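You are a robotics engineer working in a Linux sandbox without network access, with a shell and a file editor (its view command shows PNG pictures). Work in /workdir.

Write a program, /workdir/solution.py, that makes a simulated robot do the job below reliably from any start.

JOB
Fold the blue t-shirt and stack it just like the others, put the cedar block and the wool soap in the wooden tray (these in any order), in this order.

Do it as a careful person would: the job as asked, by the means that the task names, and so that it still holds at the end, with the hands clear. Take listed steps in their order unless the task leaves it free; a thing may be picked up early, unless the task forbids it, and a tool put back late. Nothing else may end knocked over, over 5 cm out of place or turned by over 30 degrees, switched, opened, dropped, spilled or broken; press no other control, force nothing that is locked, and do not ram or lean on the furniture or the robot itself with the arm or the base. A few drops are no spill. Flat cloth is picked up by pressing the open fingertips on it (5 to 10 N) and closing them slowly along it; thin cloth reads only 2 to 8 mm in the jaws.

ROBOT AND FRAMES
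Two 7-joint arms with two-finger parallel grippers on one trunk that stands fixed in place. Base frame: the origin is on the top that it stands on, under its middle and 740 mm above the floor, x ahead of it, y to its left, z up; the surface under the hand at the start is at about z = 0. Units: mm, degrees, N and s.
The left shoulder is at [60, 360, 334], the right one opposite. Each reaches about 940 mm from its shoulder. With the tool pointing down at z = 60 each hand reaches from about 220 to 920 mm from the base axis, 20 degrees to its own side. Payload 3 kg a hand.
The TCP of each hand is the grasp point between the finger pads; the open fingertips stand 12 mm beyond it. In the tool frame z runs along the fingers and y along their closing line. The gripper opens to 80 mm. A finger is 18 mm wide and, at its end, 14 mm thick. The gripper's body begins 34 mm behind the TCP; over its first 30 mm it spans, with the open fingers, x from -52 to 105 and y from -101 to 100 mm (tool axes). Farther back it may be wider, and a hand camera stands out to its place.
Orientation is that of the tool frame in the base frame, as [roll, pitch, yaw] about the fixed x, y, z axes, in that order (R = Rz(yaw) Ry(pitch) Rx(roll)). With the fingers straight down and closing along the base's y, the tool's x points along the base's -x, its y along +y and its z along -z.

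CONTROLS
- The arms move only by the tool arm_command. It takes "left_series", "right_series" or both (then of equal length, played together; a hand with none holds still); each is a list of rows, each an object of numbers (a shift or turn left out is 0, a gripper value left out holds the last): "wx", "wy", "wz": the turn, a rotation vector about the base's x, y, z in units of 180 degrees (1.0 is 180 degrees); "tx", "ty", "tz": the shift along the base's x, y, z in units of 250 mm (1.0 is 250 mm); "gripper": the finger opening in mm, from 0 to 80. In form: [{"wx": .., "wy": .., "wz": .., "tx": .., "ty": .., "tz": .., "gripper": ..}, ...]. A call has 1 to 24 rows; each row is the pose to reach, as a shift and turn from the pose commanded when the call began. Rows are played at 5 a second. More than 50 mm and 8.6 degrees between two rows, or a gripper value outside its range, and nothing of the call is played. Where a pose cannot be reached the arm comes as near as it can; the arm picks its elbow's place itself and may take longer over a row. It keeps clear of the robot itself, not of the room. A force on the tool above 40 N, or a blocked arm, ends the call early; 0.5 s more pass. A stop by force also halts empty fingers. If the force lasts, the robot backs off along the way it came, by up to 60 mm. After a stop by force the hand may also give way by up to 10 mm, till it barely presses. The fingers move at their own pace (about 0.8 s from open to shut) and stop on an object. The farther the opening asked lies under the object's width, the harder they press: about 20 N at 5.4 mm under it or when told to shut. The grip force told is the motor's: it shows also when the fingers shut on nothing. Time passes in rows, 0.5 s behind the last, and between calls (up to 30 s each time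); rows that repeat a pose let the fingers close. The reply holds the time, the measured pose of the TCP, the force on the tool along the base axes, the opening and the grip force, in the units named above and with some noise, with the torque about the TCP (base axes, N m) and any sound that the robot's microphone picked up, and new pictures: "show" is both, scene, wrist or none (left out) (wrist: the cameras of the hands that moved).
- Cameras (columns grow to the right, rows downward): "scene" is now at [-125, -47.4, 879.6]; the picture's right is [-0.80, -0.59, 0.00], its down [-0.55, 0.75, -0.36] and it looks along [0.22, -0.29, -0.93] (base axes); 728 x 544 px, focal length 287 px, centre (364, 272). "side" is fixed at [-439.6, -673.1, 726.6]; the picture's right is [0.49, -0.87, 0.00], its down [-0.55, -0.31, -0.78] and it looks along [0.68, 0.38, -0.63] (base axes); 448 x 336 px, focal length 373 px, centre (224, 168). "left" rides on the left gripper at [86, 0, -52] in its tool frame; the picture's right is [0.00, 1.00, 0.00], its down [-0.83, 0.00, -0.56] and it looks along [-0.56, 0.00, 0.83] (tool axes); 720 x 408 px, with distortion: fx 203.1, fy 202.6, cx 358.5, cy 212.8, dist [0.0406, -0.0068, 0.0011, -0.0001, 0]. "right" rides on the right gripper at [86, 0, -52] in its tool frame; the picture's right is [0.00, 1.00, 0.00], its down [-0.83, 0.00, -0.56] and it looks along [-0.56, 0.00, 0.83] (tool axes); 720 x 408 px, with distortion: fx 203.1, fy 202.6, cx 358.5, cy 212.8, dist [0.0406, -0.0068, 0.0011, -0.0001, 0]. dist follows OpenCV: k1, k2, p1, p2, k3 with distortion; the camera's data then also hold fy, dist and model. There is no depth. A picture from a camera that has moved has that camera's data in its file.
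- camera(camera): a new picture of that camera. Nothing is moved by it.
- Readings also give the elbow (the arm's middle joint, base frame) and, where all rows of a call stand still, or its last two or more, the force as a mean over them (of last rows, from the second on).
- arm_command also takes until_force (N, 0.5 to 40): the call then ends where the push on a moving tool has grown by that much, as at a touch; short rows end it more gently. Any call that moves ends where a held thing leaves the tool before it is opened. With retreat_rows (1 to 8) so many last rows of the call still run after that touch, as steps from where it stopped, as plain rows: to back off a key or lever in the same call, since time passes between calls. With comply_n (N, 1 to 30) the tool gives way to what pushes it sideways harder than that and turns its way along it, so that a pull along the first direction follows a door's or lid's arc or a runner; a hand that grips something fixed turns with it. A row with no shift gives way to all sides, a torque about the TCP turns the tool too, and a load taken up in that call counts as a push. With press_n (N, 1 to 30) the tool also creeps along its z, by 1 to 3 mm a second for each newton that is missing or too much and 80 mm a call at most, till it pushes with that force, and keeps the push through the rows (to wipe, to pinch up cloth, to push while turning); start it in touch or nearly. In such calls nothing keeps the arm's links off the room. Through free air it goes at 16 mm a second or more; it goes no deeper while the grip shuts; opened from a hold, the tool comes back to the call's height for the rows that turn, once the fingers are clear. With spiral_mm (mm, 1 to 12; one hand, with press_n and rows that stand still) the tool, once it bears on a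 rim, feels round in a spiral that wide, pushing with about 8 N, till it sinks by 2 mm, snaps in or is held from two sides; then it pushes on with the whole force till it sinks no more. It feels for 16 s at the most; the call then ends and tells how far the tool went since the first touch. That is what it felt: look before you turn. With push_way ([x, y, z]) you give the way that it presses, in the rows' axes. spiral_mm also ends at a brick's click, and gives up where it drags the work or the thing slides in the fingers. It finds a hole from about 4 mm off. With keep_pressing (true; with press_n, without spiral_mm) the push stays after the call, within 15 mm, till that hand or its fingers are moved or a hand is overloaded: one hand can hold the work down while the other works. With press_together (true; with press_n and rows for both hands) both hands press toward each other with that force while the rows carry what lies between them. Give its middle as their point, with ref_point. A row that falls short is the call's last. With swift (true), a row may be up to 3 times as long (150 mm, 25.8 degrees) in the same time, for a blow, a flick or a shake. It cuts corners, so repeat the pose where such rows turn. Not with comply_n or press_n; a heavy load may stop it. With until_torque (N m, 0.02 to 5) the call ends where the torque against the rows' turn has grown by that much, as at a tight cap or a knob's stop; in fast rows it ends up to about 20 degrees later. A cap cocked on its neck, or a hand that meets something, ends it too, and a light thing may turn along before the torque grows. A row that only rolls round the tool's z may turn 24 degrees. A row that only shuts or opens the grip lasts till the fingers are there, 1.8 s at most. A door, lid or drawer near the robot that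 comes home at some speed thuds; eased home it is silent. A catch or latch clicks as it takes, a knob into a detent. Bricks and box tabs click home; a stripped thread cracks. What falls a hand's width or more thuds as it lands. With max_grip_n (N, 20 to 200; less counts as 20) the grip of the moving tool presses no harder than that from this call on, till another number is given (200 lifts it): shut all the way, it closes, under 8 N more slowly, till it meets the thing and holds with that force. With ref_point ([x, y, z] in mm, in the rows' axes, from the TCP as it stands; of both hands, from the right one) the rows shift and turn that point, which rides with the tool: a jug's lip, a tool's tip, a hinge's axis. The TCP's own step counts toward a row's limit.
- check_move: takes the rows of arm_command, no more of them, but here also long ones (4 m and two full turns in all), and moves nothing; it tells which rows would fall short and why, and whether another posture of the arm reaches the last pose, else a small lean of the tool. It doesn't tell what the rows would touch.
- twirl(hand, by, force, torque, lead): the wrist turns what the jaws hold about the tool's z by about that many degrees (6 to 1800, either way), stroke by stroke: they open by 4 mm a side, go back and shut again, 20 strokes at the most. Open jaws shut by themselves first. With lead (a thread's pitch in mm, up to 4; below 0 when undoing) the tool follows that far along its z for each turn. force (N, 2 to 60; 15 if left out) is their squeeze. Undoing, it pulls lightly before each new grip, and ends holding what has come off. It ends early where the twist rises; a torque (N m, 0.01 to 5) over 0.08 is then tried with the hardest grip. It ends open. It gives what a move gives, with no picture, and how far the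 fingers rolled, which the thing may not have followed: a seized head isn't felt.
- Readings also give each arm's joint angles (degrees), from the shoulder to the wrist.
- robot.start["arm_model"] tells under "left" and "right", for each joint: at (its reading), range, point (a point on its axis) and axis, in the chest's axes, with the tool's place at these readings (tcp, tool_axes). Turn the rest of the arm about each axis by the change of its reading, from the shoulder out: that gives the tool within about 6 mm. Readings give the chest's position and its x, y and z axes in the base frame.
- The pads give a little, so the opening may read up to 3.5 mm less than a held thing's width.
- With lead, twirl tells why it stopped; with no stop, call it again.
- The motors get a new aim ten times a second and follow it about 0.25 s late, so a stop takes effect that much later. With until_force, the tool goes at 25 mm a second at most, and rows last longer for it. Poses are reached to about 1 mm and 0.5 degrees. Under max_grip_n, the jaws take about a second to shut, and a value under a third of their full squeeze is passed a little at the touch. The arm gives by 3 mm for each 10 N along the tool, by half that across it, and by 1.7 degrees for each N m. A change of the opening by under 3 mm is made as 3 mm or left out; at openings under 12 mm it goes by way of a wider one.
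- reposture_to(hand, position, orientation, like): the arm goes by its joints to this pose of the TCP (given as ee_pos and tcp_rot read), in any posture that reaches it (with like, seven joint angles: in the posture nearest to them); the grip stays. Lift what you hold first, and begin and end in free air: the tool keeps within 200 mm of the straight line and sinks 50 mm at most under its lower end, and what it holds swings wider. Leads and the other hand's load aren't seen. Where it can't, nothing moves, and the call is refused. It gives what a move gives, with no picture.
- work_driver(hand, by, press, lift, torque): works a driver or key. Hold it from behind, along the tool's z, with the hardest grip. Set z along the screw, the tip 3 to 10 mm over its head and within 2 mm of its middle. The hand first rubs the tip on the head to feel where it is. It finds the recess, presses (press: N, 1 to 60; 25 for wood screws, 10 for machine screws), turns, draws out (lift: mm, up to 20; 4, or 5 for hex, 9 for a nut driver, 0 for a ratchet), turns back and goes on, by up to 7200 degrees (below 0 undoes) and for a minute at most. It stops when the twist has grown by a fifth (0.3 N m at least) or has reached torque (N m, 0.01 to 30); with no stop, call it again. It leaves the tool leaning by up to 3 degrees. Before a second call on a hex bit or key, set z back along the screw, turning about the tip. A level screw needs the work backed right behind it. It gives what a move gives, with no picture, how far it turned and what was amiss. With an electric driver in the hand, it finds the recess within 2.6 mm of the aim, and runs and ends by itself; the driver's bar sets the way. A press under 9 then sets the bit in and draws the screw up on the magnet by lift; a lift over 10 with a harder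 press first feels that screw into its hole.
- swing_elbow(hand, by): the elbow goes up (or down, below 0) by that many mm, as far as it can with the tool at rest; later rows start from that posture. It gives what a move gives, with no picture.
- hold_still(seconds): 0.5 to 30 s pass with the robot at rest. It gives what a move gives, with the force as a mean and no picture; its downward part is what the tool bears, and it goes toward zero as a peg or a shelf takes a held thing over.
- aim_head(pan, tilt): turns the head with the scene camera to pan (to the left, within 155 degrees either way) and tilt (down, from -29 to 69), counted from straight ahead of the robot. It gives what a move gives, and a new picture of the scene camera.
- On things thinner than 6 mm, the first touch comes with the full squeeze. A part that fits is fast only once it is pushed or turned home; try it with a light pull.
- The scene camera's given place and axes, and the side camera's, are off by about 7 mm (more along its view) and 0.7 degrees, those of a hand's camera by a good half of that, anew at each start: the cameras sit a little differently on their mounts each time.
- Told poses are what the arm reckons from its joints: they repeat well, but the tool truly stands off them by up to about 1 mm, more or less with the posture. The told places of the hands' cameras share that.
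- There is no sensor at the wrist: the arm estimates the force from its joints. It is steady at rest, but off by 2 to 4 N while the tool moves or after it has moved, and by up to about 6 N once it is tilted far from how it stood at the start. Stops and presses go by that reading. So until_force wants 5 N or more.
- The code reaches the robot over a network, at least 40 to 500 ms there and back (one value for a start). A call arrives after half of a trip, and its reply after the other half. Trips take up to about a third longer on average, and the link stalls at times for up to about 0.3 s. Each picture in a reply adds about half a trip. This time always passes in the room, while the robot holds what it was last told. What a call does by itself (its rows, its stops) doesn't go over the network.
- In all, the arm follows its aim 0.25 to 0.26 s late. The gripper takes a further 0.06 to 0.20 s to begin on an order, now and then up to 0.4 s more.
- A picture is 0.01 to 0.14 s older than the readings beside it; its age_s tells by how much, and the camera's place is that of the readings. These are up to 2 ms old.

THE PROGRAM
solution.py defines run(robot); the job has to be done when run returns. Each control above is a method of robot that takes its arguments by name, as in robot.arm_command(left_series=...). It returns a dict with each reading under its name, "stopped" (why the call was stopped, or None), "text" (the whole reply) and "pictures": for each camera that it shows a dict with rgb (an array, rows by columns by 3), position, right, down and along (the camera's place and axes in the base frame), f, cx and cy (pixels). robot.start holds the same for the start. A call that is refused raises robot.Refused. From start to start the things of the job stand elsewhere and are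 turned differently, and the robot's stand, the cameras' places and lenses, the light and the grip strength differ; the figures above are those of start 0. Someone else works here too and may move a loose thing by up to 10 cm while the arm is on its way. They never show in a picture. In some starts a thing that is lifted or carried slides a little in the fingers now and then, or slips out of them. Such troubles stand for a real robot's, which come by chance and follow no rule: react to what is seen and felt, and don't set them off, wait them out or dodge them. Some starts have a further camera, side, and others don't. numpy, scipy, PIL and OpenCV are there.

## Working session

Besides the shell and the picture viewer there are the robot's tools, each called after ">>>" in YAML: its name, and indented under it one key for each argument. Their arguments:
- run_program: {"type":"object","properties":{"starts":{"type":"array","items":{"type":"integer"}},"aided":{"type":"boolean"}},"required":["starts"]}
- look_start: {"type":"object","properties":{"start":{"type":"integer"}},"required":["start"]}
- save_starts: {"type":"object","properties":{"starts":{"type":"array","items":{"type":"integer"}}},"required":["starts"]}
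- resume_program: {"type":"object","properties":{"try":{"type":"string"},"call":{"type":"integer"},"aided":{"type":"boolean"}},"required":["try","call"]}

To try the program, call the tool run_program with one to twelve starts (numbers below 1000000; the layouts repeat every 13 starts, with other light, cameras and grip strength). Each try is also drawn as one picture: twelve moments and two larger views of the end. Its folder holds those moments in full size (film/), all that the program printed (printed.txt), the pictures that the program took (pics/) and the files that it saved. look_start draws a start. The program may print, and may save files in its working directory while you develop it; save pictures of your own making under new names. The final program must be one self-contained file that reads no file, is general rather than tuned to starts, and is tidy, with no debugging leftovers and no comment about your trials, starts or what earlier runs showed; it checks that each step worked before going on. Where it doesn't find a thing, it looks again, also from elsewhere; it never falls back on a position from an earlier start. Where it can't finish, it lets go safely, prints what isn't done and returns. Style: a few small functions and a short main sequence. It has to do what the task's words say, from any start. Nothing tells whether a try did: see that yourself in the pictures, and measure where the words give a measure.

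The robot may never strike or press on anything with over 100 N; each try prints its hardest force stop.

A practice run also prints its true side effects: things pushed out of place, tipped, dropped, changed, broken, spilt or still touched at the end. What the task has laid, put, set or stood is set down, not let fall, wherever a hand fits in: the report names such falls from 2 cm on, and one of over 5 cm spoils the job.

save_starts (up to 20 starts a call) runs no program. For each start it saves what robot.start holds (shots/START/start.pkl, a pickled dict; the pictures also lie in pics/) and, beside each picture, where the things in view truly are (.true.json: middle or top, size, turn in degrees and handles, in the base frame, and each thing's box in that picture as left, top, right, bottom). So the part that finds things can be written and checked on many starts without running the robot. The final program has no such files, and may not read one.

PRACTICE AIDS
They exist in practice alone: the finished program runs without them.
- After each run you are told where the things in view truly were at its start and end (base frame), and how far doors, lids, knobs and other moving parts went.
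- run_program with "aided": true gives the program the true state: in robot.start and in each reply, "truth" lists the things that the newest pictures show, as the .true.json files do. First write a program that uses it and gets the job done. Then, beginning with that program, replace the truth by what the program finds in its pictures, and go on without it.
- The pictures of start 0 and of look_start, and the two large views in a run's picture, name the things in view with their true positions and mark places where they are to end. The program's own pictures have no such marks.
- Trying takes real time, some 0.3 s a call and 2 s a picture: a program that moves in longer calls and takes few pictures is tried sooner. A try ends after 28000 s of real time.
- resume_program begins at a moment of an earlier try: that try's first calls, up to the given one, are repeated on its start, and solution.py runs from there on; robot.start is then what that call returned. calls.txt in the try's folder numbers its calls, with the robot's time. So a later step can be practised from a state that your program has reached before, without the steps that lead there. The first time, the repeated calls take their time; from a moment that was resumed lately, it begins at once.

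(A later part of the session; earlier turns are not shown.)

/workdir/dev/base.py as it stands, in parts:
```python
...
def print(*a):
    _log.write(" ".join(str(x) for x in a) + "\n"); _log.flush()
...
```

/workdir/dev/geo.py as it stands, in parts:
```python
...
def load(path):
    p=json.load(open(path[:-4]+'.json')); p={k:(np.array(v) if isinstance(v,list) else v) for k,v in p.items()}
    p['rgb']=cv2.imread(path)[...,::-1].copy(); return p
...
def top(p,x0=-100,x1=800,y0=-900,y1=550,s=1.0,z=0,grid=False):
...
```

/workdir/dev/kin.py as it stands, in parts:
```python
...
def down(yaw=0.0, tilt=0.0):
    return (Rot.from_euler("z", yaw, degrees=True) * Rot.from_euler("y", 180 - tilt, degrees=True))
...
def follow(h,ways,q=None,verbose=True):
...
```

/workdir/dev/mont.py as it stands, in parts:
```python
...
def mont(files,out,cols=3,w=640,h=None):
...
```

```bash
cd /workdir && ls && ls dev runs && cat dev/base.py && cat dev/e1.py
```

```text
dev
pics
runs
shots
solution.py
start0
dev:
base.py
e1.py
geo.py
kin.py
mont.py

runs:
002_start1
003_start5
004_start5
005_start5
005_start9
006_start2
006_start5
006_start9
007_start1
007_start2
007_start5
008_start2
008_start5
008_start7
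008_start9
009_start9
010_start9
import math, json, pickle, time
import numpy as np
import cv2
from scipy.spatial.transform import Rotation as Rot

HANDS = ("left", "right")
_log = open("log.txt", "w")
def print(*a):
    _log.write(" ".join(str(x) for x in a) + "\n"); _log.flush()
np.set_printoptions(precision=1, suppress=True, legacy="1.25")

def down(yaw=0.0, tilt=0.0):
    """Fingers down; yaw turns about z; tilt leans the fingers toward the yaw heading."""
    return (Rot.from_euler("z", yaw, degrees=True) * Rot.from_euler("y", 180 - tilt, degrees=True))

class Arms:
    def __init__(self, robot):
        self.robot = robot
        self.last = robot.start
        self.cmd = {h: self.pose(h) for h in HANDS}
        self.grip = {h: None for h in HANDS}
    def pose(self, h):
        return (np.array(self.last[h + "_ee_pos"], float), Rot.from_euler("xyz", self.last[h + "_tcp_rot"], degrees=True))
    def pos(self, h): return self.pose(h)[0]
    def force(self, h): return np.array(self.last[h + "_ft_force"], float)
    def width(self, h): return self.last[h + "_grip_width"]
    def note(self, r):
        if "left_ee_pos" in r: self.last = r
        return r
    def sync(self):
        self.cmd = {h: self.pose(h) for h in HANDS}
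    def play(self, paths, **kw):
        """paths: hand -> list of (p, R, grip)"""
        n = max(len(p) for p in paths.values())
        r = None
        for s in range(0, n, 24):
            args = {}
            ends = {}; bad = False
            for h, path in paths.items():
                p0, R0 = self.cmd[h]
                rows = []
                for i in range(s, min(n, s + 24)):
                    p, R, g = path[min(i, len(path) - 1)]
                    t = (np.asarray(p, float) - p0) / 250
                    w = (R * R0.inv()).as_rotvec() / math.pi
                    row = dict(tx=t[0], ty=t[1], tz=t[2], wx=w[0], wy=w[1], wz=w[2])
                    if g is not None: row["gripper"] = g
                    rows.append({k: float(v) for k, v in row.items()})
                args[h + "_series"] = rows
                ends[h] = (np.asarray(p, float), R)
            r = self.note(self.robot.arm_command(**args, **kw))
            for h in paths:
                p, R = self.pose(h)
                far = np.linalg.norm(p - ends[h][0]) > 6 or (R * ends[h][1].inv()).magnitude() > 0.06
                self.cmd[h] = (p, R) if (r["stopped"] or far or "press_n" in kw) else ends[h]
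                if far and not r["stopped"] and "press_n" not in kw: print("short", h, ends[h][0], p); bad = True
            if r["stopped"] or bad: break
        return r
    def move(self, step=45.0, turn=8.0, hold=0, **kw):
        """kw: left / right = list of waypoints (p, R[, grip]); None keeps."""
        ways = {h: kw.pop(h) for h in HANDS if h in kw}
        ways = {h: (w if isinstance(w, list) else [w]) for h, w in ways.items()}
        cur = {h: self.cmd[h] for h in ways}
        paths = {h: [] for h in ways}
        for k in range(max(len(w) for w in ways.values())):
            seg = {}
            n = 1
            for h, w in ways.items():
                wp = w[min(k, len(w) - 1)]
                p = cur[h][0] if wp[0] is None else np.asarray(wp[0], float)
                R = cur[h][1] if len(wp) < 2 or wp[1] is None else wp[1]
                g = wp[2] if len(wp) > 2 else None
                rv = (R * cur[h][1].inv()).as_rotvec()
                n = max(n, math.ceil(np.linalg.norm(p - cur[h][0]) / step), math.ceil(np.degrees(np.linalg.norm(rv)) / turn))
                seg[h] = (p, R, g, rv)
            for h, (p, R, g, rv) in seg.items():
                for i in range(1, n + 1):
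                    paths[h].append((cur[h][0] + (p - cur[h][0]) * i / n, Rot.from_rotvec(rv * i / n) * cur[h][1], g))
                cur[h] = (p, R)
        for h in paths: paths[h] += [paths[h][-1]] * hold
        return self.play(paths, **kw)
    def cam(self, name, tag=None):
        r = self.robot.camera(camera=name)
        self.note(r)
        if tag:
            pickle.dump(dict(pic=r["pictures"][name], truth=r.get("truth"), left=self.last["left_ee_pos"], right=self.last["right_ee_pos"]), open(f"{tag}_{name}.pkl", "wb"))
        return r["pictures"][name]

def shirt_truth(r):
    t = r.get("truth")
    if t is None: return None
    if isinstance(t, dict): t = t.get("things", t)
    for th in t:
        if "blue" in th["name"]: return th

def project(p,P):
    P=np.asarray(P,float); d=P-p['position']
    z=np.maximum(d@p['along'],1e-3); x=d@p['right']/z; y=d@p['down']/z
    if 'dist' in p:
        k1,k2,p1,p2,k3=p['dist']; r2=np.minimum(x*x+y*y,6); s=1+k1*r2+k2*r2*r2+k3*r2**3
        x,y=x*s+2*p1*x*y+p2*(r2+2*x*x), y*s+p1*(r2+2*y*y)+2*p2*x*y
    return np.stack([x*p['f']+p['cx'],y*p.get('fy',p['f'])+p['cy']],-1)

def blue_points(pic, z=3.0, s=2.0):
    X,Y=np.meshgrid(np.arange(60,740,s),np.arange(-420,560,s),indexing='ij')
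    P=np.stack([X,Y,np.full_like(X,z)],-1)
    uv=project(pic,P).astype(np.float32)
    im=cv2.GaussianBlur(cv2.remap(pic['rgb'],uv[...,0],uv[...,1],cv2.INTER_LINEAR),(0,0),1).astype(float)
    m=((im[...,2]-im[...,0])/(im.sum(-1)+30)>0.07).astype(np.uint8)
    n,lab,st,_=cv2.connectedComponentsWithStats(m)
    keep=np.isin(lab,[i for i in range(1,n) if st[i,4]>200])
    return P[keep][:,:2]

def rep(A, tag, r):
    s = shirt_truth(r)
    print(tag, r["time"], r["stopped"], [(np.round(A.pos(h)).astype(int).tolist(), A.width(h), A.force(h).tolist()) for h in HANDS], s and [np.array(s[k]).astype(int).tolist() for k in ("own_corners", "neck", "top_z")], s and s["lies_open"])


PARK = {"left": [430, 500, 300], "right": [430, -500, 300]}
def park(A, h):
    A.note(A.robot.reposture_to(hand=h, position=PARK[h], orientation=[180, 0, 180], like=[-15, -25, 0, 150, 0, 55, -15]))
    A.cmd[h] = A.pose(h)

def pinch(A, spots, opening=50, z=13.0, show=None):
    A.move(**{h: [([*xy, 60], R, opening), ([*xy, 22], R), ([*xy, z], R)] for h, (xy, R) in spots.items()}, hold=1)
    r = A.play({h: [(A.cmd[h][0], R, 0)] for h, (xy, R) in spots.items()}, **({"show": show} if show else {}))
    rep(A, "pinched", r)
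    return r

def inward(P, tip, rad=35):
    near = P[np.linalg.norm(P - tip, axis=1) < rad].mean(0)
    d = (near - tip) / np.linalg.norm(near - tip)
    return d, math.degrees(math.atan2(d[1], d[0]))

def nearest_yaw(yaw, ref):
    return ref + (yaw - ref + 90) % 180 - 90

def scoop(A, spots, opening=40, z=14.0, show=None, rows=6):
    """spots: hand -> (xy of the pinning finger's pad, outward unit vector, R)"""
    ways = {}
    for h, (xy, out, R) in spots.items():
        c = np.array(xy, float) + np.array(out) * opening / 2
        ways[h] = [([*c, 60], R, opening), ([*c, 24], R), ([*c, z], R)]
    A.move(**ways, hold=1)
    print("  down", [(A.pos(h), A.force(h)) for h in spots])
    paths = {}
    for h, (xy, out, R) in spots.items():
        paths[h] = [([*(np.array(xy, float) + np.array(out) * (g + 3) / 2), z], R, g) for g in np.linspace(opening, 0, rows + 1)[1:]]
    r = A.play(paths, **({"show": show} if show else {}))
    rep(A, "scooped", r)
    return r

def arc(a, b, n, hfac=0.8, z0=14, z1=24):
    a, b = np.array(a, float), np.array(b, float)
    rad = np.linalg.norm(b - a) / 2
    return [[*(a + (b - a) * (1 - math.cos(t)) / 2), z0 + (z1 - z0) * t / math.pi + hfac * rad * math.sin(t)] for t in np.linspace(0, math.pi, n + 1)[1:]]

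def topview(A, h, x=560, y=0, z=400):
    return A.move(**{h: ([x, y, z], down(0, -34), 80)}, show="wrist")
def side(A, near, far, sleeve, out_at, hem, s, line):
    R = down(0)
    A.move(**{near: ([sleeve[0], sleeve[1] + 20 * s, 120], R)})
    A.move(**{far: [([600, -s * 200, 200], R), ([hem[0], hem[1] + 20 * s, 120], R)]})
    scoop(A, {near: (sleeve, (0, s), R), far: (hem, (0, s), R)}, opening=40, show="wrist")
    A.move(**{near: ([*out_at, 22], R), far: ([*hem, 20], R)}, step=20)
    n = 14
    r = A.play({near: [(p, R, None) for p in arc(out_at, (out_at[0], 2 * line - out_at[1]), n, z0=22)], far: [(p, R, None) for p in arc(hem, (hem[0], 2 * line - hem[1]), n, z0=20)]}, show="both")
    rep(A, "folded", r)
    A.cam("side")
    ways = {h: [(A.cmd[h][0] + [0, -s * 4, 0], None, 12), (A.cmd[h][0] + [0, -s * 8, 0], None, 24), (A.cmd[h][0] + [0, -s * 12, 0], None, 30), (A.cmd[h][0] + [0, -s * 30, 15], None), (A.cmd[h][0] + [0, -s * 40, 100], None)] for h in HANDS}
    A.move(**ways)
    r = A.move(**{far: ([520, -s * 400, 300], R)})
    r = topview(A, near)
    rep(A, "free", r)
    A.move(**{near: ([450, s * 400, 300], R)})

def run(robot):
    A = Arms(robot)
    A.move(left=[([450, 400, 300], down(0)), ([630, 380, 200], down(-90))])
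    r = A.move(left=([710, 380, 200], None), until_force=6, step=10)
    rep(A, "wall", r)
    A.move(left=[([600, 380, 200], None), ([450, 400, 300], down(0))])
    park(A, "left")
    side(A, "left", "right", (380, 162), (345, 210), (642, 135), 1, 90)
    side(A, "right", "left", (335, -207), (345, -210), (638, -133), -1, -92)
```

```bash
cd /workdir && cat dev/kin.py dev/geo.py dev/mont.py; ls runs/010_start9 runs/010_start9/pics; cat runs/010_start9/calls.txt | tail -30
```

```text
import pickle, numpy as np
from scipy.spatial.transform import Rotation as Rot
S=pickle.load(open('/workdir/shots/0/start.pkl','rb'))
M=S['arm_model']; CH=np.array([0,0,334.])
def rodr(a,t):
    K=np.array([[0,-a[2],a[1]],[a[2],0,-a[0]],[-a[1],a[0],0]])
    return np.eye(3)+np.sin(t)*K+(1-np.cos(t))*K@K
def fk(h,q):
    m=M[h]; R=np.eye(3); t=np.zeros(3); pts=[]; axs=[]
    for i in range(7):
        a=np.array(m['axis'][i]); a=a/np.linalg.norm(a); p=np.array(m['point'][i])
        pts.append(R@p+t+CH); axs.append(R@a)
        Ri=rodr(a,np.radians(q[i]-m['at'][i]))
        t=R@(p-Ri@p)+t; R=R@Ri
    return R@np.array(m['tcp'])+t+CH, R@np.array(m['tool_axes']).T, np.array(pts), np.array(axs)
def ik(h,p,R,q0,iters=100,ns=0.02):
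    rng=np.array(M[h]['range']); q=np.array(q0,float); Rm=R.as_matrix(); mid=rng.mean(1); half=(rng[:,1]-rng[:,0])/2
    for k in range(iters):
        P,Rc,pts,axs=fk(h,q)
        e=np.r_[(p-P)/300,Rot.from_matrix(Rm@Rc.T).as_rotvec()]
        J=np.vstack([np.cross(axs,P-pts).T/300,axs.T])
        w=np.ones(7)
        for _ in range(3):
            Jw=J*w
            Ji=Jw.T@np.linalg.inv(Jw@Jw.T+1e-4*np.eye(6))
            g=-((q-mid)/half)**5*ns*5; g[2]-=ns*np.radians(q[2])
            if k>iters-15: g*=0
            dq=np.degrees(Ji@e+(np.eye(7)-Ji@Jw)@(g*w))
            blk=((q>=rng[:,1]-1e-6)&(dq>0))|((q<=rng[:,0]+1e-6)&(dq<0))
            if not (blk&(w>0)).any(): break
            w[blk]=0
        dq*=min(1,10/max(1e-9,np.abs(dq).max()))
        q=np.clip(q+dq,rng[:,0],rng[:,1])
        if np.abs(dq).max()<0.01: break
    P,Rc,pts,axs=fk(h,q)
    return q,np.linalg.norm(p-P),np.degrees(Rot.from_matrix(Rm@Rc.T).magnitude()),pts
def down(yaw=0.0, tilt=0.0):
    return (Rot.from_euler("z", yaw, degrees=True) * Rot.from_euler("y", 180 - tilt, degrees=True))
HOME={'left':[16.6,-36.2,-17.6,148.8,-11.3,66.6,6.8],'right':[-27.6,-44.1,-0.9,152.9,-0.7,71.3,-28.1]}
def follow(h,ways,q=None,verbose=True):
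    q=np.array(HOME[h] if q is None else q,float)
    P,Rc,_,_=fk(h,q); R0=Rot.from_matrix(Rc)
    for p,R in ways:
        p=np.array(p,float); rv=(R*R0.inv()).as_rotvec()
        n=int(max(1,np.linalg.norm(p-P)/40,np.degrees(np.linalg.norm(rv))/10)); worst=0
        for i in range(1,n+1):
            q,e,a,pts=ik(h,P+(p-P)*i/n,Rot.from_rotvec(rv*i/n)*R0,q,iters=30); worst=max(worst,e)
        if verbose: print(h,p,'err %.1f %.1f worst %.1f'%(e,a,worst),np.round(q).astype(int),'elbow',np.round(pts[3]),'wrist',np.round(pts[4]))
        P,R0=p,R
    return q
import json,cv2,numpy as np
def load(path):
    p=json.load(open(path[:-4]+'.json')); p={k:(np.array(v) if isinstance(v,list) else v) for k,v in p.items()}
    p['rgb']=cv2.imread(path)[...,::-1].copy(); return p
def Kof(p): return np.array([[p['f'],0,p['cx']],[0,p.get('fy',p['f']),p['cy']],[0,0,1.]])
def project(p,P):
    P=np.asarray(P,float); d=P-p['position']
    z=np.maximum(d@p['along'],1e-3); x=d@p['right']/z; y=d@p['down']/z
    if 'dist' in p:
        k1,k2,p1,p2,k3=p['dist']; r2=np.minimum(x*x+y*y,6); s=1+k1*r2+k2*r2*r2+k3*r2**3
        x,y=x*s+2*p1*x*y+p2*(r2+2*x*x), y*s+p1*(r2+2*y*y)+2*p2*x*y
    return np.stack([x*p['f']+p['cx'],y*p.get('fy',p['f'])+p['cy']],-1)
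def rays(p,uv):
    uv=np.asarray(uv,float).reshape(-1,1,2)
    n=cv2.undistortPoints(uv,Kof(p),np.array(p.get('dist',np.zeros(5)),float)).reshape(-1,2)
    return n[:,:1]*p['right']+n[:,1:]*p['down']+p['along']
def onplane(p,uv,z=0):
    d=rays(p,uv); return p['position']+d*((z-p['position'][2])/d[:,2])[:,None]
def top(p,x0=-100,x1=800,y0=-900,y1=550,s=1.0,z=0,grid=False):
    X,Y=np.meshgrid(np.arange(x1,x0,-s),np.arange(y1,y0,-s),indexing='ij')
    uv=project(p,np.stack([X,Y,np.full_like(X,z,dtype=float)],-1)).astype(np.float32)
    im=cv2.remap(p['rgb'],uv[...,0],uv[...,1],cv2.INTER_CUBIC)
    if grid:
        for x in range(int(np.ceil(x0/100))*100,int(x1),100):
            r=int((x1-x)/s); im[r:r+1,::4]=(255,0,0); cv2.putText(im,str(x),(2,r-2),0,0.4,(255,0,0),1)
        for y in range(int(np.ceil(y0/100))*100,int(y1),100):
            c=int((y1-y)/s); im[::4,c:c+1]=(255,0,0); cv2.putText(im,str(y),(c+2,12),0,0.4,(255,0,0),1)
    return im
import sys,glob,cv2,numpy as np,os
def mont(files,out,cols=3,w=640,h=None):
    ims=[]
    h=h or int(w*0.75)
    for f in files:
        im=cv2.imread(f) if isinstance(f,str) else f
        s=min(w/im.shape[1],h/im.shape[0])
        im=cv2.resize(im,None,fx=s,fy=s,interpolation=cv2.INTER_AREA if s<1 else cv2.INTER_CUBIC)
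        c=np.zeros((h,w,3),np.uint8); c[:im.shape[0],:im.shape[1]]=im[:h,:w]
        if isinstance(f,str): cv2.putText(c,os.path.basename(f)[:-4],(4,16),0,0.55,(0,0,255),2)
        ims.append(c)
    while len(ims)%cols: ims.append(np.zeros_like(ims[0]))
    cv2.imwrite(out,np.vstack([np.hstack(ims[i:i+cols]) for i in range(0,len(ims),cols)]))
if __name__=="__main__":
    cols=int(sys.argv[1]); w=int(sys.argv[2]); h=int(sys.argv[3])
    mont(sys.argv[4:],'/workdir/pics/t.png',cols,w,h)
runs/010_start9:
calls.txt
film
film.png
log.txt
pics
printed.txt
solution.py

runs/010_start9/pics:
057_left.json
057_left.png
068_left.json
068_left.png
068_right.json
068_right.png
070_left.json
070_left.png
070_right.json
070_right.png
070_scene.json
070_scene.png
071_side.json
071_side.png
074_left.json
074_left.png
081_left.json
081_left.png
081_right.json
081_right.png
083_left.json
083_left.png
083_right.json
083_right.png
083_scene.json
083_scene.png
084_side.json
084_side.png
087_right.json
087_right.png
35 95.3 s camera
36 100.3 s arm_command
37 109.6 s arm_command
38 113.1 s arm_command
39 118.7 s arm_command
40 120.8 s arm_command
41 124.5 s arm_command
42 126.4 s reposture_to
43 129.1 s arm_command
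44 133.3 s arm_command
45 135.3 s arm_command
46 137.4 s arm_command
47 139.4 s arm_command
48 143.2 s arm_command
49 144.3 s camera
50 146.7 s arm_command
51 149.8 s arm_command
52 152.4 s arm_command
53 156.3 s arm_command
54 158.7 s arm_command
55 162.8 s arm_command
56 165.5 s arm_command
57 167.7 s arm_command
58 169.4 s arm_command
59 173.1 s arm_command
60 174.2 s camera
61 176.6 s arm_command
62 180.0 s arm_command
63 182.7 s arm_command
64 186.1 s arm_command
```

View /workdir/runs/010_start9/film.png

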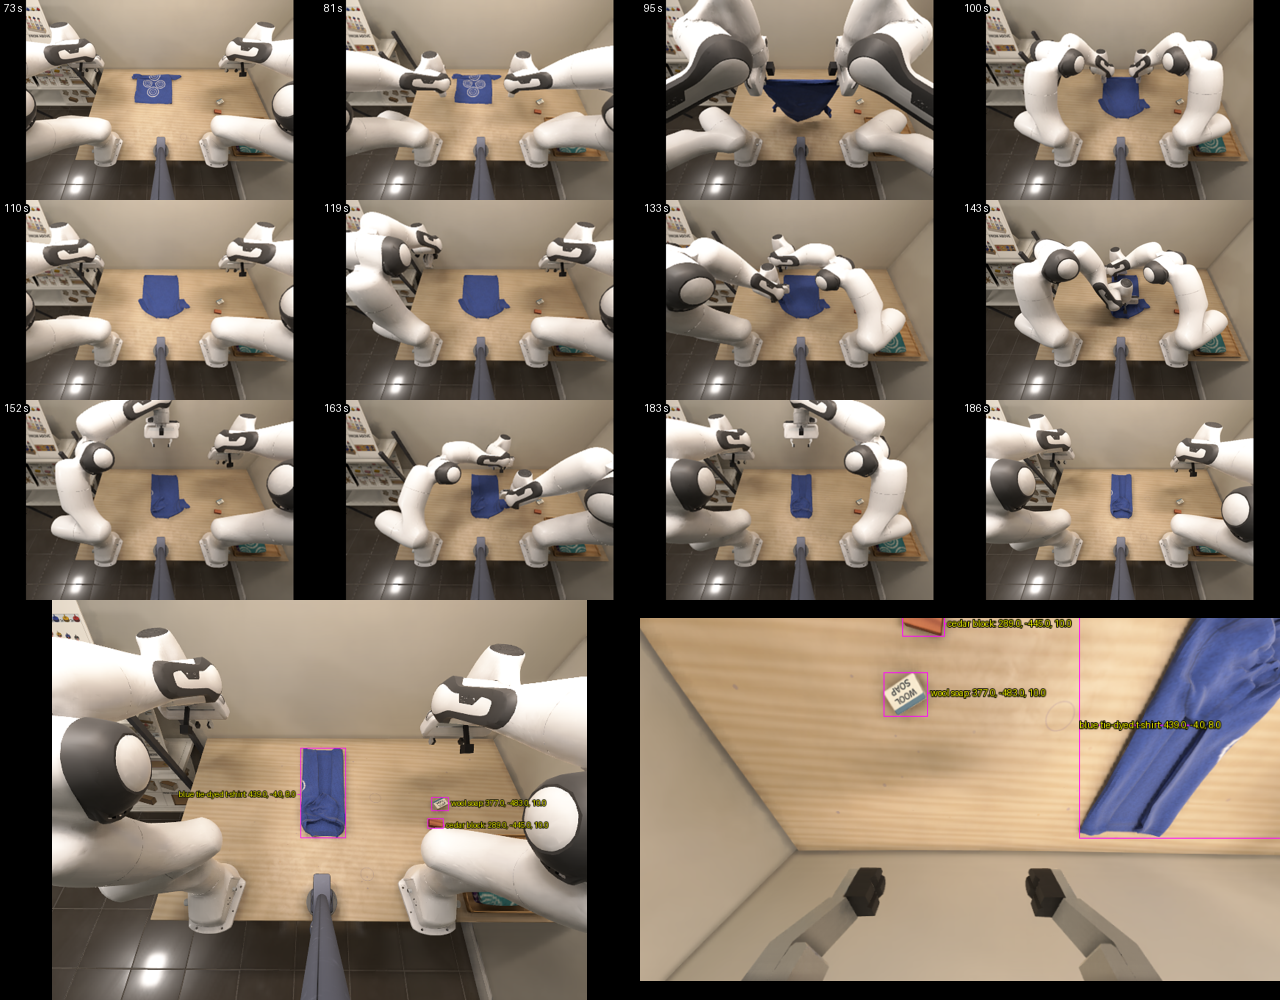

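View /workdir/start0/pics/000_scene.png

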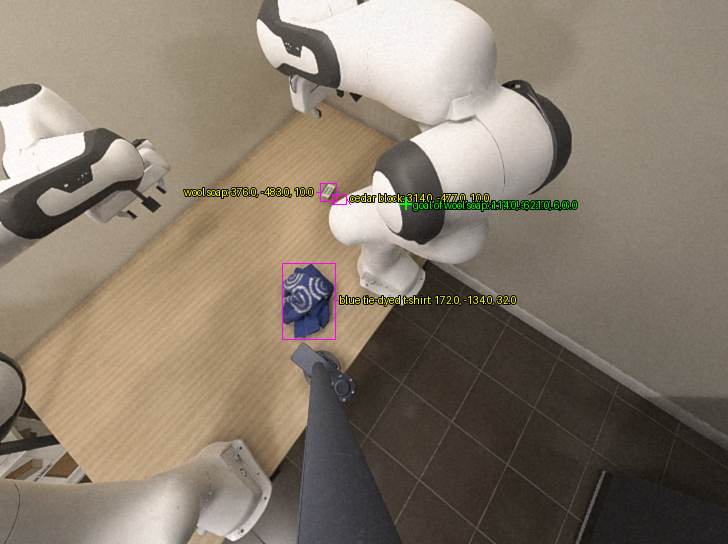

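```bash
cd /workdir && cat runs/010_start9/log.txt; ls shots/0 shots/0/pics; cat shots/0/pics/*scene.true.json
```

```text
wall 120.8 stopped in row 3 (left hand): the force on the tool changed by as much as was asked; the commanded pose now lies on the row's line, as far along as the tool got [([650, 380, 200], 79.7, [-0.5, -1.1, 0.3]), ([450, -450, 300], 40.2, [1.5, 1.8, 2.5])] [[[644, 148, 20], [650, -144, 19], [320, -227, 8], [385, 178, 4]], [236, -9, 3], 25] 0.9
  down [(array([379.6, 181.7,  15.4]), array([0.4, 0.7, 6. ])), (array([642.6, 155.4,  14.8]), array([-0.4,  0. ,  4.2]))]
scooped 137.4 None [([380, 164, 15], 2.5, [0.5, 1.1, 3.5]), ([642, 137, 15], 2.5, [2.2, 0.9, 4.6])] [[[650, 137, 23], [653, -140, 19], [320, -227, 8], [379, 162, 1]], [237, -7, 2], 23] 0.89
folded 143.2 None [([345, -30, 25], 2.5, [-0.5, 1.8, 1.6]), ([642, 45, 24], 2.5, [1.8, 0.7, 1.3])] [[[650, 45, 33], [652, -140, 19], [320, -227, 8], [348, -31, 5]], [236, -8, 3], 35] 0.71
free 152.4 None [([560, 0, 401], 79.6, [-0.1, -1.3, 0.3]), ([520, -399, 300], 30.5, [2.9, 0.6, 2.2])] [[[653, 24, 7], [652, -140, 19], [320, -227, 8], [357, -35, 14]], [236, -8, 3], 36] 0.71
  down [(array([ 335.3, -225.9,   14.9]), array([2.9, 0.8, 6.3])), (array([ 637.9, -153.3,   14.8]), array([-1.3, -1.2,  1.7]))]
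scooped 167.7 None [([638, -136, 15], 1.4, [0.3, 0.5, 3.0]), ([335, -208, 15], 2.8, [1.9, -0.4, 4.0])] [[[653, 22, 7], [657, -127, 4], [317, -208, 7], [357, -35, 14]], [237, -8, 3], 36] 0.71
folded 173.1 None [([638, -52, 25], 1.6, [1.1, 1.1, 1.3]), ([346, 27, 24], 2.8, [4.5, 0.3, 2.2])] [[[654, 24, 7], [657, -46, 8], [328, 26, 16], [358, -29, 9]], [238, -10, 3], 38] 0.51
free 182.7 None [([520, 400, 300], 30.5, [-0.9, 0.4, -0.2]), ([560, 1, 400], 80.0, [2.3, 1.1, -0.1])] [[[654, 24, 7], [658, -50, 7], [338, 41, 17], [358, -29, 10]], [238, -9, 3], 37] 0.52
shots/0:
pics
start.pkl

shots/0/pics:
000_left.json
000_left.png
000_left.true.json
000_right.json
000_right.png
000_right.true.json
000_scene.json
000_scene.png
000_scene.true.json
000_side.json
000_side.png
000_side.true.json
{"time_s": 0.0, "things": [{"name": "blue tie-dyed t-shirt", "centre": [172.0, -134.0, 32.0], "corners": [[74.0, -90.0, 2.0], [243.0, -234.0, 4.0], [273.0, -185.0, 4.0], [124.0, -17.0, 8.0]], "top_z": 111.0, "own_corners": [[251.0, -129.0, 1.0], [179.0, -139.0, 1.0], [123.0, -36.0, 1.0], [227.0, -211.0, 1.0]], "lies_open": 0.21, "neck": [88.0, -112.0, 5.0], "box": [282, 263, 335, 339]}, {"name": "cedar block", "centre": [314.0, -477.0, 10.0], "size": [50.0, 30.0, 20.0], "yaw": -116.0, "tilt": 0, "foot_top_z": [0.0, 20.0], "box": [332, 194, 346, 204]}, {"name": "market tray", "top": [114.0, -621.0, 6.0], "size": [288.0, 258.0], "yaw": -86.0}, {"name": "wool soap", "centre": [376.0, -483.0, 10.0], "size": [56.0, 36.0, 20.0], "yaw": -79.0, "tilt": 0, "foot_top_z": [0.0, 20.0], "box": [320, 183, 336, 201]}, {"name": "folded teal t-shirt", "centre": [108.0, -586.0, 37.0], "size": [189.0, 229.0, 21.0], "yaw": -85.0, "tilt": 0, "foot_top_z": [27.0, 48.0]}, {"name": "folded purple t-shirt", "centre": [117.0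, -581.0, 16.0], "size": [189.0, 229.0, 21.0], "yaw": -87.0, "tilt": 0, "foot_top_z": [4.0, 28.0]}, {"name": "wooden tray", "centre": [114.0, -621.0, 11.0], "size": [300.0, 270.0, 22.0], "yaw": -86.0, "tilt": 0, "foot_top_z": [0.0, 22.0]}]}
```

```bash
cd /workdir && cat > dev/tv.py <<'E'
import sys; sys.path.insert(0,'/workdir/dev')
from geo import *
from mont import mont
# usage: tv.py x0 x1 y0 y1 s z files...
x0,x1,y0,y1,s,z=map(float,sys.argv[1:7])
ims=[]
for f in sys.argv[7:]:
    im=top(load(f),x0,x1,y0,y1,s,z,grid=True)[...,::-1].copy()
    cv2.putText(im,f.split('/')[-3][:12]+' '+f.split('/')[-1][:-4],(4,im.shape[0]-6),0,0.45,(0,0,0),1)
    ims.append(im)
h,w=ims[0].shape[:2]; cols=max(1,min(len(ims),1500//w))
mont(ims,'/workdir/pics/t.png',cols,w,h)
E
python3 dev/tv.py 180 720 -280 280 1.1 5 runs/010_start9/pics/057_left.png runs/010_start9/pics/087_right.png
```

```text
(no output)
```

View /workdir/pics/t.png

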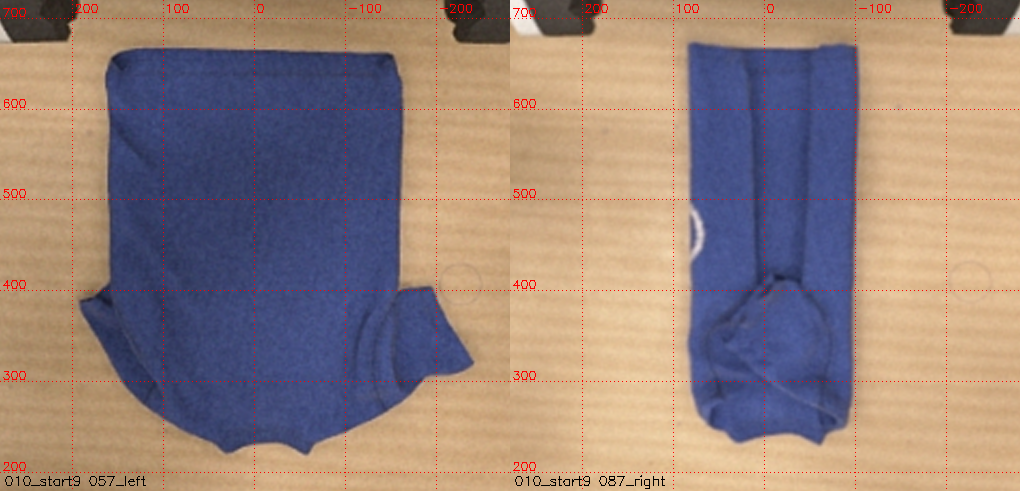

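```bash
cd /workdir && python3 - <<'E'
import json,glob
for f in glob.glob('shots/9/pics/*.true.json'):
    for t in json.load(open(f))['things']:
        if 'blue' not in t['name']: print(f[-20:],t)
E
cat > /tmp/k.py <<'E'
import sys; sys.path.insert(0,'/workdir/dev')
from kin import *
def roll(a,R): return Rot.from_euler('y',a,degrees=True)*R
for lean in (10,20):
    print('lean',lean)
    R=down(90,lean)
    follow('right',[((450,-400,300),down(0)),((640,-80,100),down(90,15)),((644,-80,14),down(90,15)),((450,-80,170),down(90,15)),((270,-80,45),down(90,15)),((245,-10,100),R),((245,-10,14),R),((420,-10,200),R),((440,-100,320),R),((400,-400,340),R),((280,-600,340),R),((0,-600,300),R),((100,-600,200),R),((205,-600,70),roll(20,R))])
E
python3 /tmp/k.py
```

```text
s/000_side.true.json {'name': 'cedar block', 'centre': [289.0, -445.0, 10.0], 'size': [50.0, 30.0, 20.0], 'yaw': -101.0, 'tilt': 0, 'foot_top_z': [0.0, 20.0], 'box': [111, 217, 127, 238]}
s/000_side.true.json {'name': 'wool soap', 'centre': [377.0, -483.0, 10.0], 'size': [56.0, 36.0, 20.0], 'yaw': -63.0, 'tilt': 0, 'foot_top_z': [0.0, 20.0], 'box': [62, 219, 90, 240]}
s/000_side.true.json {'name': 'folded teal t-shirt', 'centre': [103.0, -596.0, 37.0], 'size': [189.0, 229.0, 21.0], 'yaw': -90.0, 'tilt': 0, 'foot_top_z': [27.0, 48.0], 'box': [123, 148, 199, 195]}
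s/000_side.true.json {'name': 'folded purple t-shirt', 'centre': [111.0, -595.0, 16.0], 'size': [189.0, 229.0, 21.0], 'yaw': -91.0, 'tilt': 0, 'foot_top_z': [4.0, 28.0], 'box': [123, 175, 200, 203]}
s/000_side.true.json {'name': 'wooden tray', 'centre': [107.0, -632.0, 11.0], 'size': [300.0, 270.0, 22.0], 'yaw': -90.0, 'tilt': 0, 'foot_top_z': [0.0, 22.0], 'box': [100, 140, 199, 215]}
/000_scene.true.json {'name': 'cedar block', 'centre': [289.0, -445.0, 10.0], 'size': [50.0, 30.0, 20.0], 'yaw': -101.0, 'tilt': 0, 'foot_top_z': [0.0, 20.0], 'box': [357, 215, 375, 231]}
/000_scene.true.json {'name': 'wool soap', 'centre': [377.0, -483.0, 10.0], 'size': [56.0, 36.0, 20.0], 'yaw': -63.0, 'tilt': 0, 'foot_top_z': [0.0, 20.0], 'box': [348, 191, 363, 209]}
/000_scene.true.json {'name': 'folded teal t-shirt', 'centre': [103.0, -596.0, 37.0], 'size': [189.0, 229.0, 21.0], 'yaw': -90.0, 'tilt': 0, 'foot_top_z': [27.0, 48.0]}
/000_scene.true.json {'name': 'folded purple t-shirt', 'centre': [111.0, -595.0, 16.0], 'size': [189.0, 229.0, 21.0], 'yaw': -91.0, 'tilt': 0, 'foot_top_z': [4.0, 28.0]}
/000_scene.true.json {'name': 'wooden tray', 'centre': [107.0, -632.0, 11.0], 'size': [300.0, 270.0, 22.0], 'yaw': -90.0, 'tilt': 0, 'foot_top_z': [0.0, 22.0], 'box': [435, 171, 477, 281]}
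/000_right.true.json {'name': 'cedar block', 'centre': [289.0, -445.0, 10.0], 'size': [50.0, 30.0, 20.0], 'yaw': -101.0, 'tilt': 0, 'foot_top_z': [0.0, 20.0], 'box': [335, 78, 374, 111]}
/000_right.true.json {'name': 'wool soap', 'centre': [377.0, -483.0, 10.0], 'size': [56.0, 36.0, 20.0], 'yaw': -63.0, 'tilt': 0, 'foot_top_z': [0.0, 20.0], 'box': [311, 139, 351, 175]}
/000_right.true.json {'name': 'folded teal t-shirt', 'centre': [103.0, -596.0, 37.0], 'size': [189.0, 229.0, 21.0], 'yaw': -90.0, 'tilt': 0, 'foot_top_z': [27.0, 48.0], 'box': [148, -5, 265, 12]}
/000_right.true.json {'name': 'folded purple t-shirt', 'centre': [111.0, -595.0, 16.0], 'size': [189.0, 229.0, 21.0], 'yaw': -91.0, 'tilt': 0, 'foot_top_z': [4.0, 28.0], 'box': [169, -5, 291, 20]}
/000_right.true.json {'name': 'wooden tray', 'centre': [107.0, -632.0, 11.0], 'size': [300.0, 270.0, 22.0], 'yaw': -90.0, 'tilt': 0, 'foot_top_z': [0.0, 22.0], 'box': [35, -6, 324, 51]}
s/000_left.true.json {'name': 'cedar block', 'centre': [289.0, -445.0, 10.0], 'size': [50.0, 30.0, 20.0], 'yaw': -101.0, 'tilt': 0, 'foot_top_z': [0.0, 20.0]}
s/000_left.true.json {'name': 'wool soap', 'centre': [377.0, -483.0, 10.0], 'size': [56.0, 36.0, 20.0], 'yaw': -63.0, 'tilt': 0, 'foot_top_z': [0.0, 20.0], 'box': [55, -5, 117, 50]}
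s/000_left.true.json {'name': 'folded teal t-shirt', 'centre': [103.0, -596.0, 37.0], 'size': [189.0, 229.0, 21.0], 'yaw': -90.0, 'tilt': 0, 'foot_top_z': [27.0, 48.0]}
s/000_left.true.json {'name': 'folded purple t-shirt', 'centre': [111.0, -595.0, 16.0], 'size': [189.0, 229.0, 21.0], 'yaw': -91.0, 'tilt': 0, 'foot_top_z': [4.0, 28.0]}
s/000_left.true.json {'name': 'wooden tray', 'centre': [107.0, -632.0, 11.0], 'size': [300.0, 270.0, 22.0], 'yaw': -90.0, 'tilt': 0, 'foot_top_z': [0.0, 22.0]}
lean 10
right [ 450. -400.  300.] err 0.0 0.0 worst 0.0 [-17 -26  10 149   5  56 -10] elbow [   4. -328.  654.] wrist [ 363. -384.  507.]
right [640. -80. 100.] err 0.0 0.0 worst 0.0 [ 13  33  12 110  14  32 -80] elbow [ 292. -289.  553.] wrist [ 553. -149.  296.]
right [644. -80.  14.] err 0.0 0.0 worst 0.0 [ 15  45  10 106  17  25 -83] elbow [ 327. -275.  502.] wrist [ 557. -144.  211.]
right [450. -80. 170.] err 0.0 0.0 worst 0.0 [ 26   2   9 145  28  26 -80] elbow [ 139. -307.  647.] wrist [ 363. -149.  366.]
right [270. -80.  45.] err 0.0 0.0 worst 0.0 [  47   15   15  153  107    3 -135] elbow [ 153. -228.  618.] wrist [208. -73. 261.]
right [245. -10. 100.] err 0.0 0.0 worst 0.0 [ 66   4   1 160  32   7 -55] elbow [ 102. -263.  643.] wrist [173. -96. 295.]
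right [245. -10.  14.] err 0.0 0.0 worst 0.0 [ 46  27  26 149  72  -8 -94] elbow [ 179. -186.  583.] wrist [157. -40. 219.]
right [420. -10. 200.] err 0.0 0.0 worst 0.0 [ 58   1 -15 141  15  32 -59] elbow [ 124. -297.  648.] wrist [345. -91. 396.]
right [ 440. -100.  320.] err 0.0 0.0 worst 0.0 [ 45 -17 -13 140   6  51 -61] elbow [  61. -385.  660.] wrist [ 363. -178.  516.]
right [ 400. -400.  340.] err 0.0 0.0 worst 0.0 [ 11 -39 -21 152  -3  66 -94] elbow [ -71. -415.  628.] wrist [ 312. -430.  545.]
right [ 280. -600.  340.] err 0.0 0.0 worst 0.0 [ -17  -42  -30  150  -12   75 -125] elbow [-102. -354.  617.] wrist [ 208. -586.  553.]
right [   0. -600.  300.] err 0.0 0.0 worst 0.0 [ -56  -65  -41  161  -34   89 -158] elbow [-132. -175.  523.] wrist [ -32. -555.  518.]
right [ 100. -600.  200.] err 0.0 0.0 worst 0.0 [ -46  -50  -44  173  -33   63 -146] elbow [-122. -253.  583.] wrist [  50. -564.  417.]
right [ 205. -600.   70.] err 0.0 0.0 worst 0.0 [ -30    3  -25  163  -16   35 -129] elbow [ 120. -435.  646.] wrist [ 213. -582.  294.]
lean 20
right [ 450. -400.  300.] err 0.0 0.0 worst 0.0 [-17 -26  10 149   5  56 -10] elbow [   4. -328.  654.] wrist [ 363. -384.  507.]
right [640. -80. 100.] err 0.0 0.0 worst 0.0 [ 13  33  12 110  14  32 -80] elbow [ 292. -289.  553.] wrist [ 553. -149.  296.]
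right [644. -80.  14.] err 0.0 0.0 worst 0.0 [ 15  45  10 106  17  25 -83] elbow [ 327. -275.  502.] wrist [ 557. -144.  211.]
right [450. -80. 170.] err 0.0 0.0 worst 0.0 [ 26   2   9 145  28  26 -80] elbow [ 139. -307.  647.] wrist [ 363. -149.  366.]
right [270. -80.  45.] err 0.0 0.0 worst 0.0 [  47   15   15  153  107    3 -135] elbow [ 153. -228.  618.] wrist [208. -73. 261.]
right [245. -10. 100.] err 0.0 0.0 worst 0.0 [  55    6   17  155   89    5 -107] elbow [ 106. -253.  639.] wrist [161. -57. 303.]
right [245. -10.  14.] err 0.0 0.0 worst 0.0 [  71   24   -2  143  125   10 -145] elbow [ 129. -167.  588.] wrist [195. -13. 233.]
right [420. -10. 200.] err 0.0 0.0 worst 0.0 [ 53   0  -9 143  35  26 -76] elbow [ 122. -301.  649.] wrist [ 334. -100.  388.]
right [ 440. -100.  320.] err 0.0 0.0 worst 0.0 [ 40 -19 -10 144  20  46 -72] elbow [  50. -387.  659.] wrist [ 356. -196.  505.]
right [ 400. -400.  340.] err 0.0 0.0 worst 0.0 [   5  -37  -19  151    9   68 -104] elbow [ -64. -398.  634.] wrist [ 315. -451.  542.]
right [ 280. -600.  340.] err 0.0 0.0 worst 0.0 [ -22  -34  -29  145   -2   80 -134] elbow [ -65. -352.  636.] wrist [ 216. -614.  555.]
right [   0. -600.  300.] err 0.0 0.0 worst 0.0 [ -54  -55  -42  156  -28   93 -161] elbow [-116. -212.  566.] wrist [ -29. -593.  523.]
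right [ 100. -600.  200.] err 0.0 0.0 worst 0.0 [ -44  -40  -44  167  -23   68 -152] elbow [ -94. -291.  614.] wrist [  58. -598.  421.]
right [ 205. -600.   70.] err 0.0 0.0 worst 0.0 [ -34    6  -22  158   -3   44 -140] elbow [ 134. -447.  640.] wrist [ 226. -607.  294.]
```

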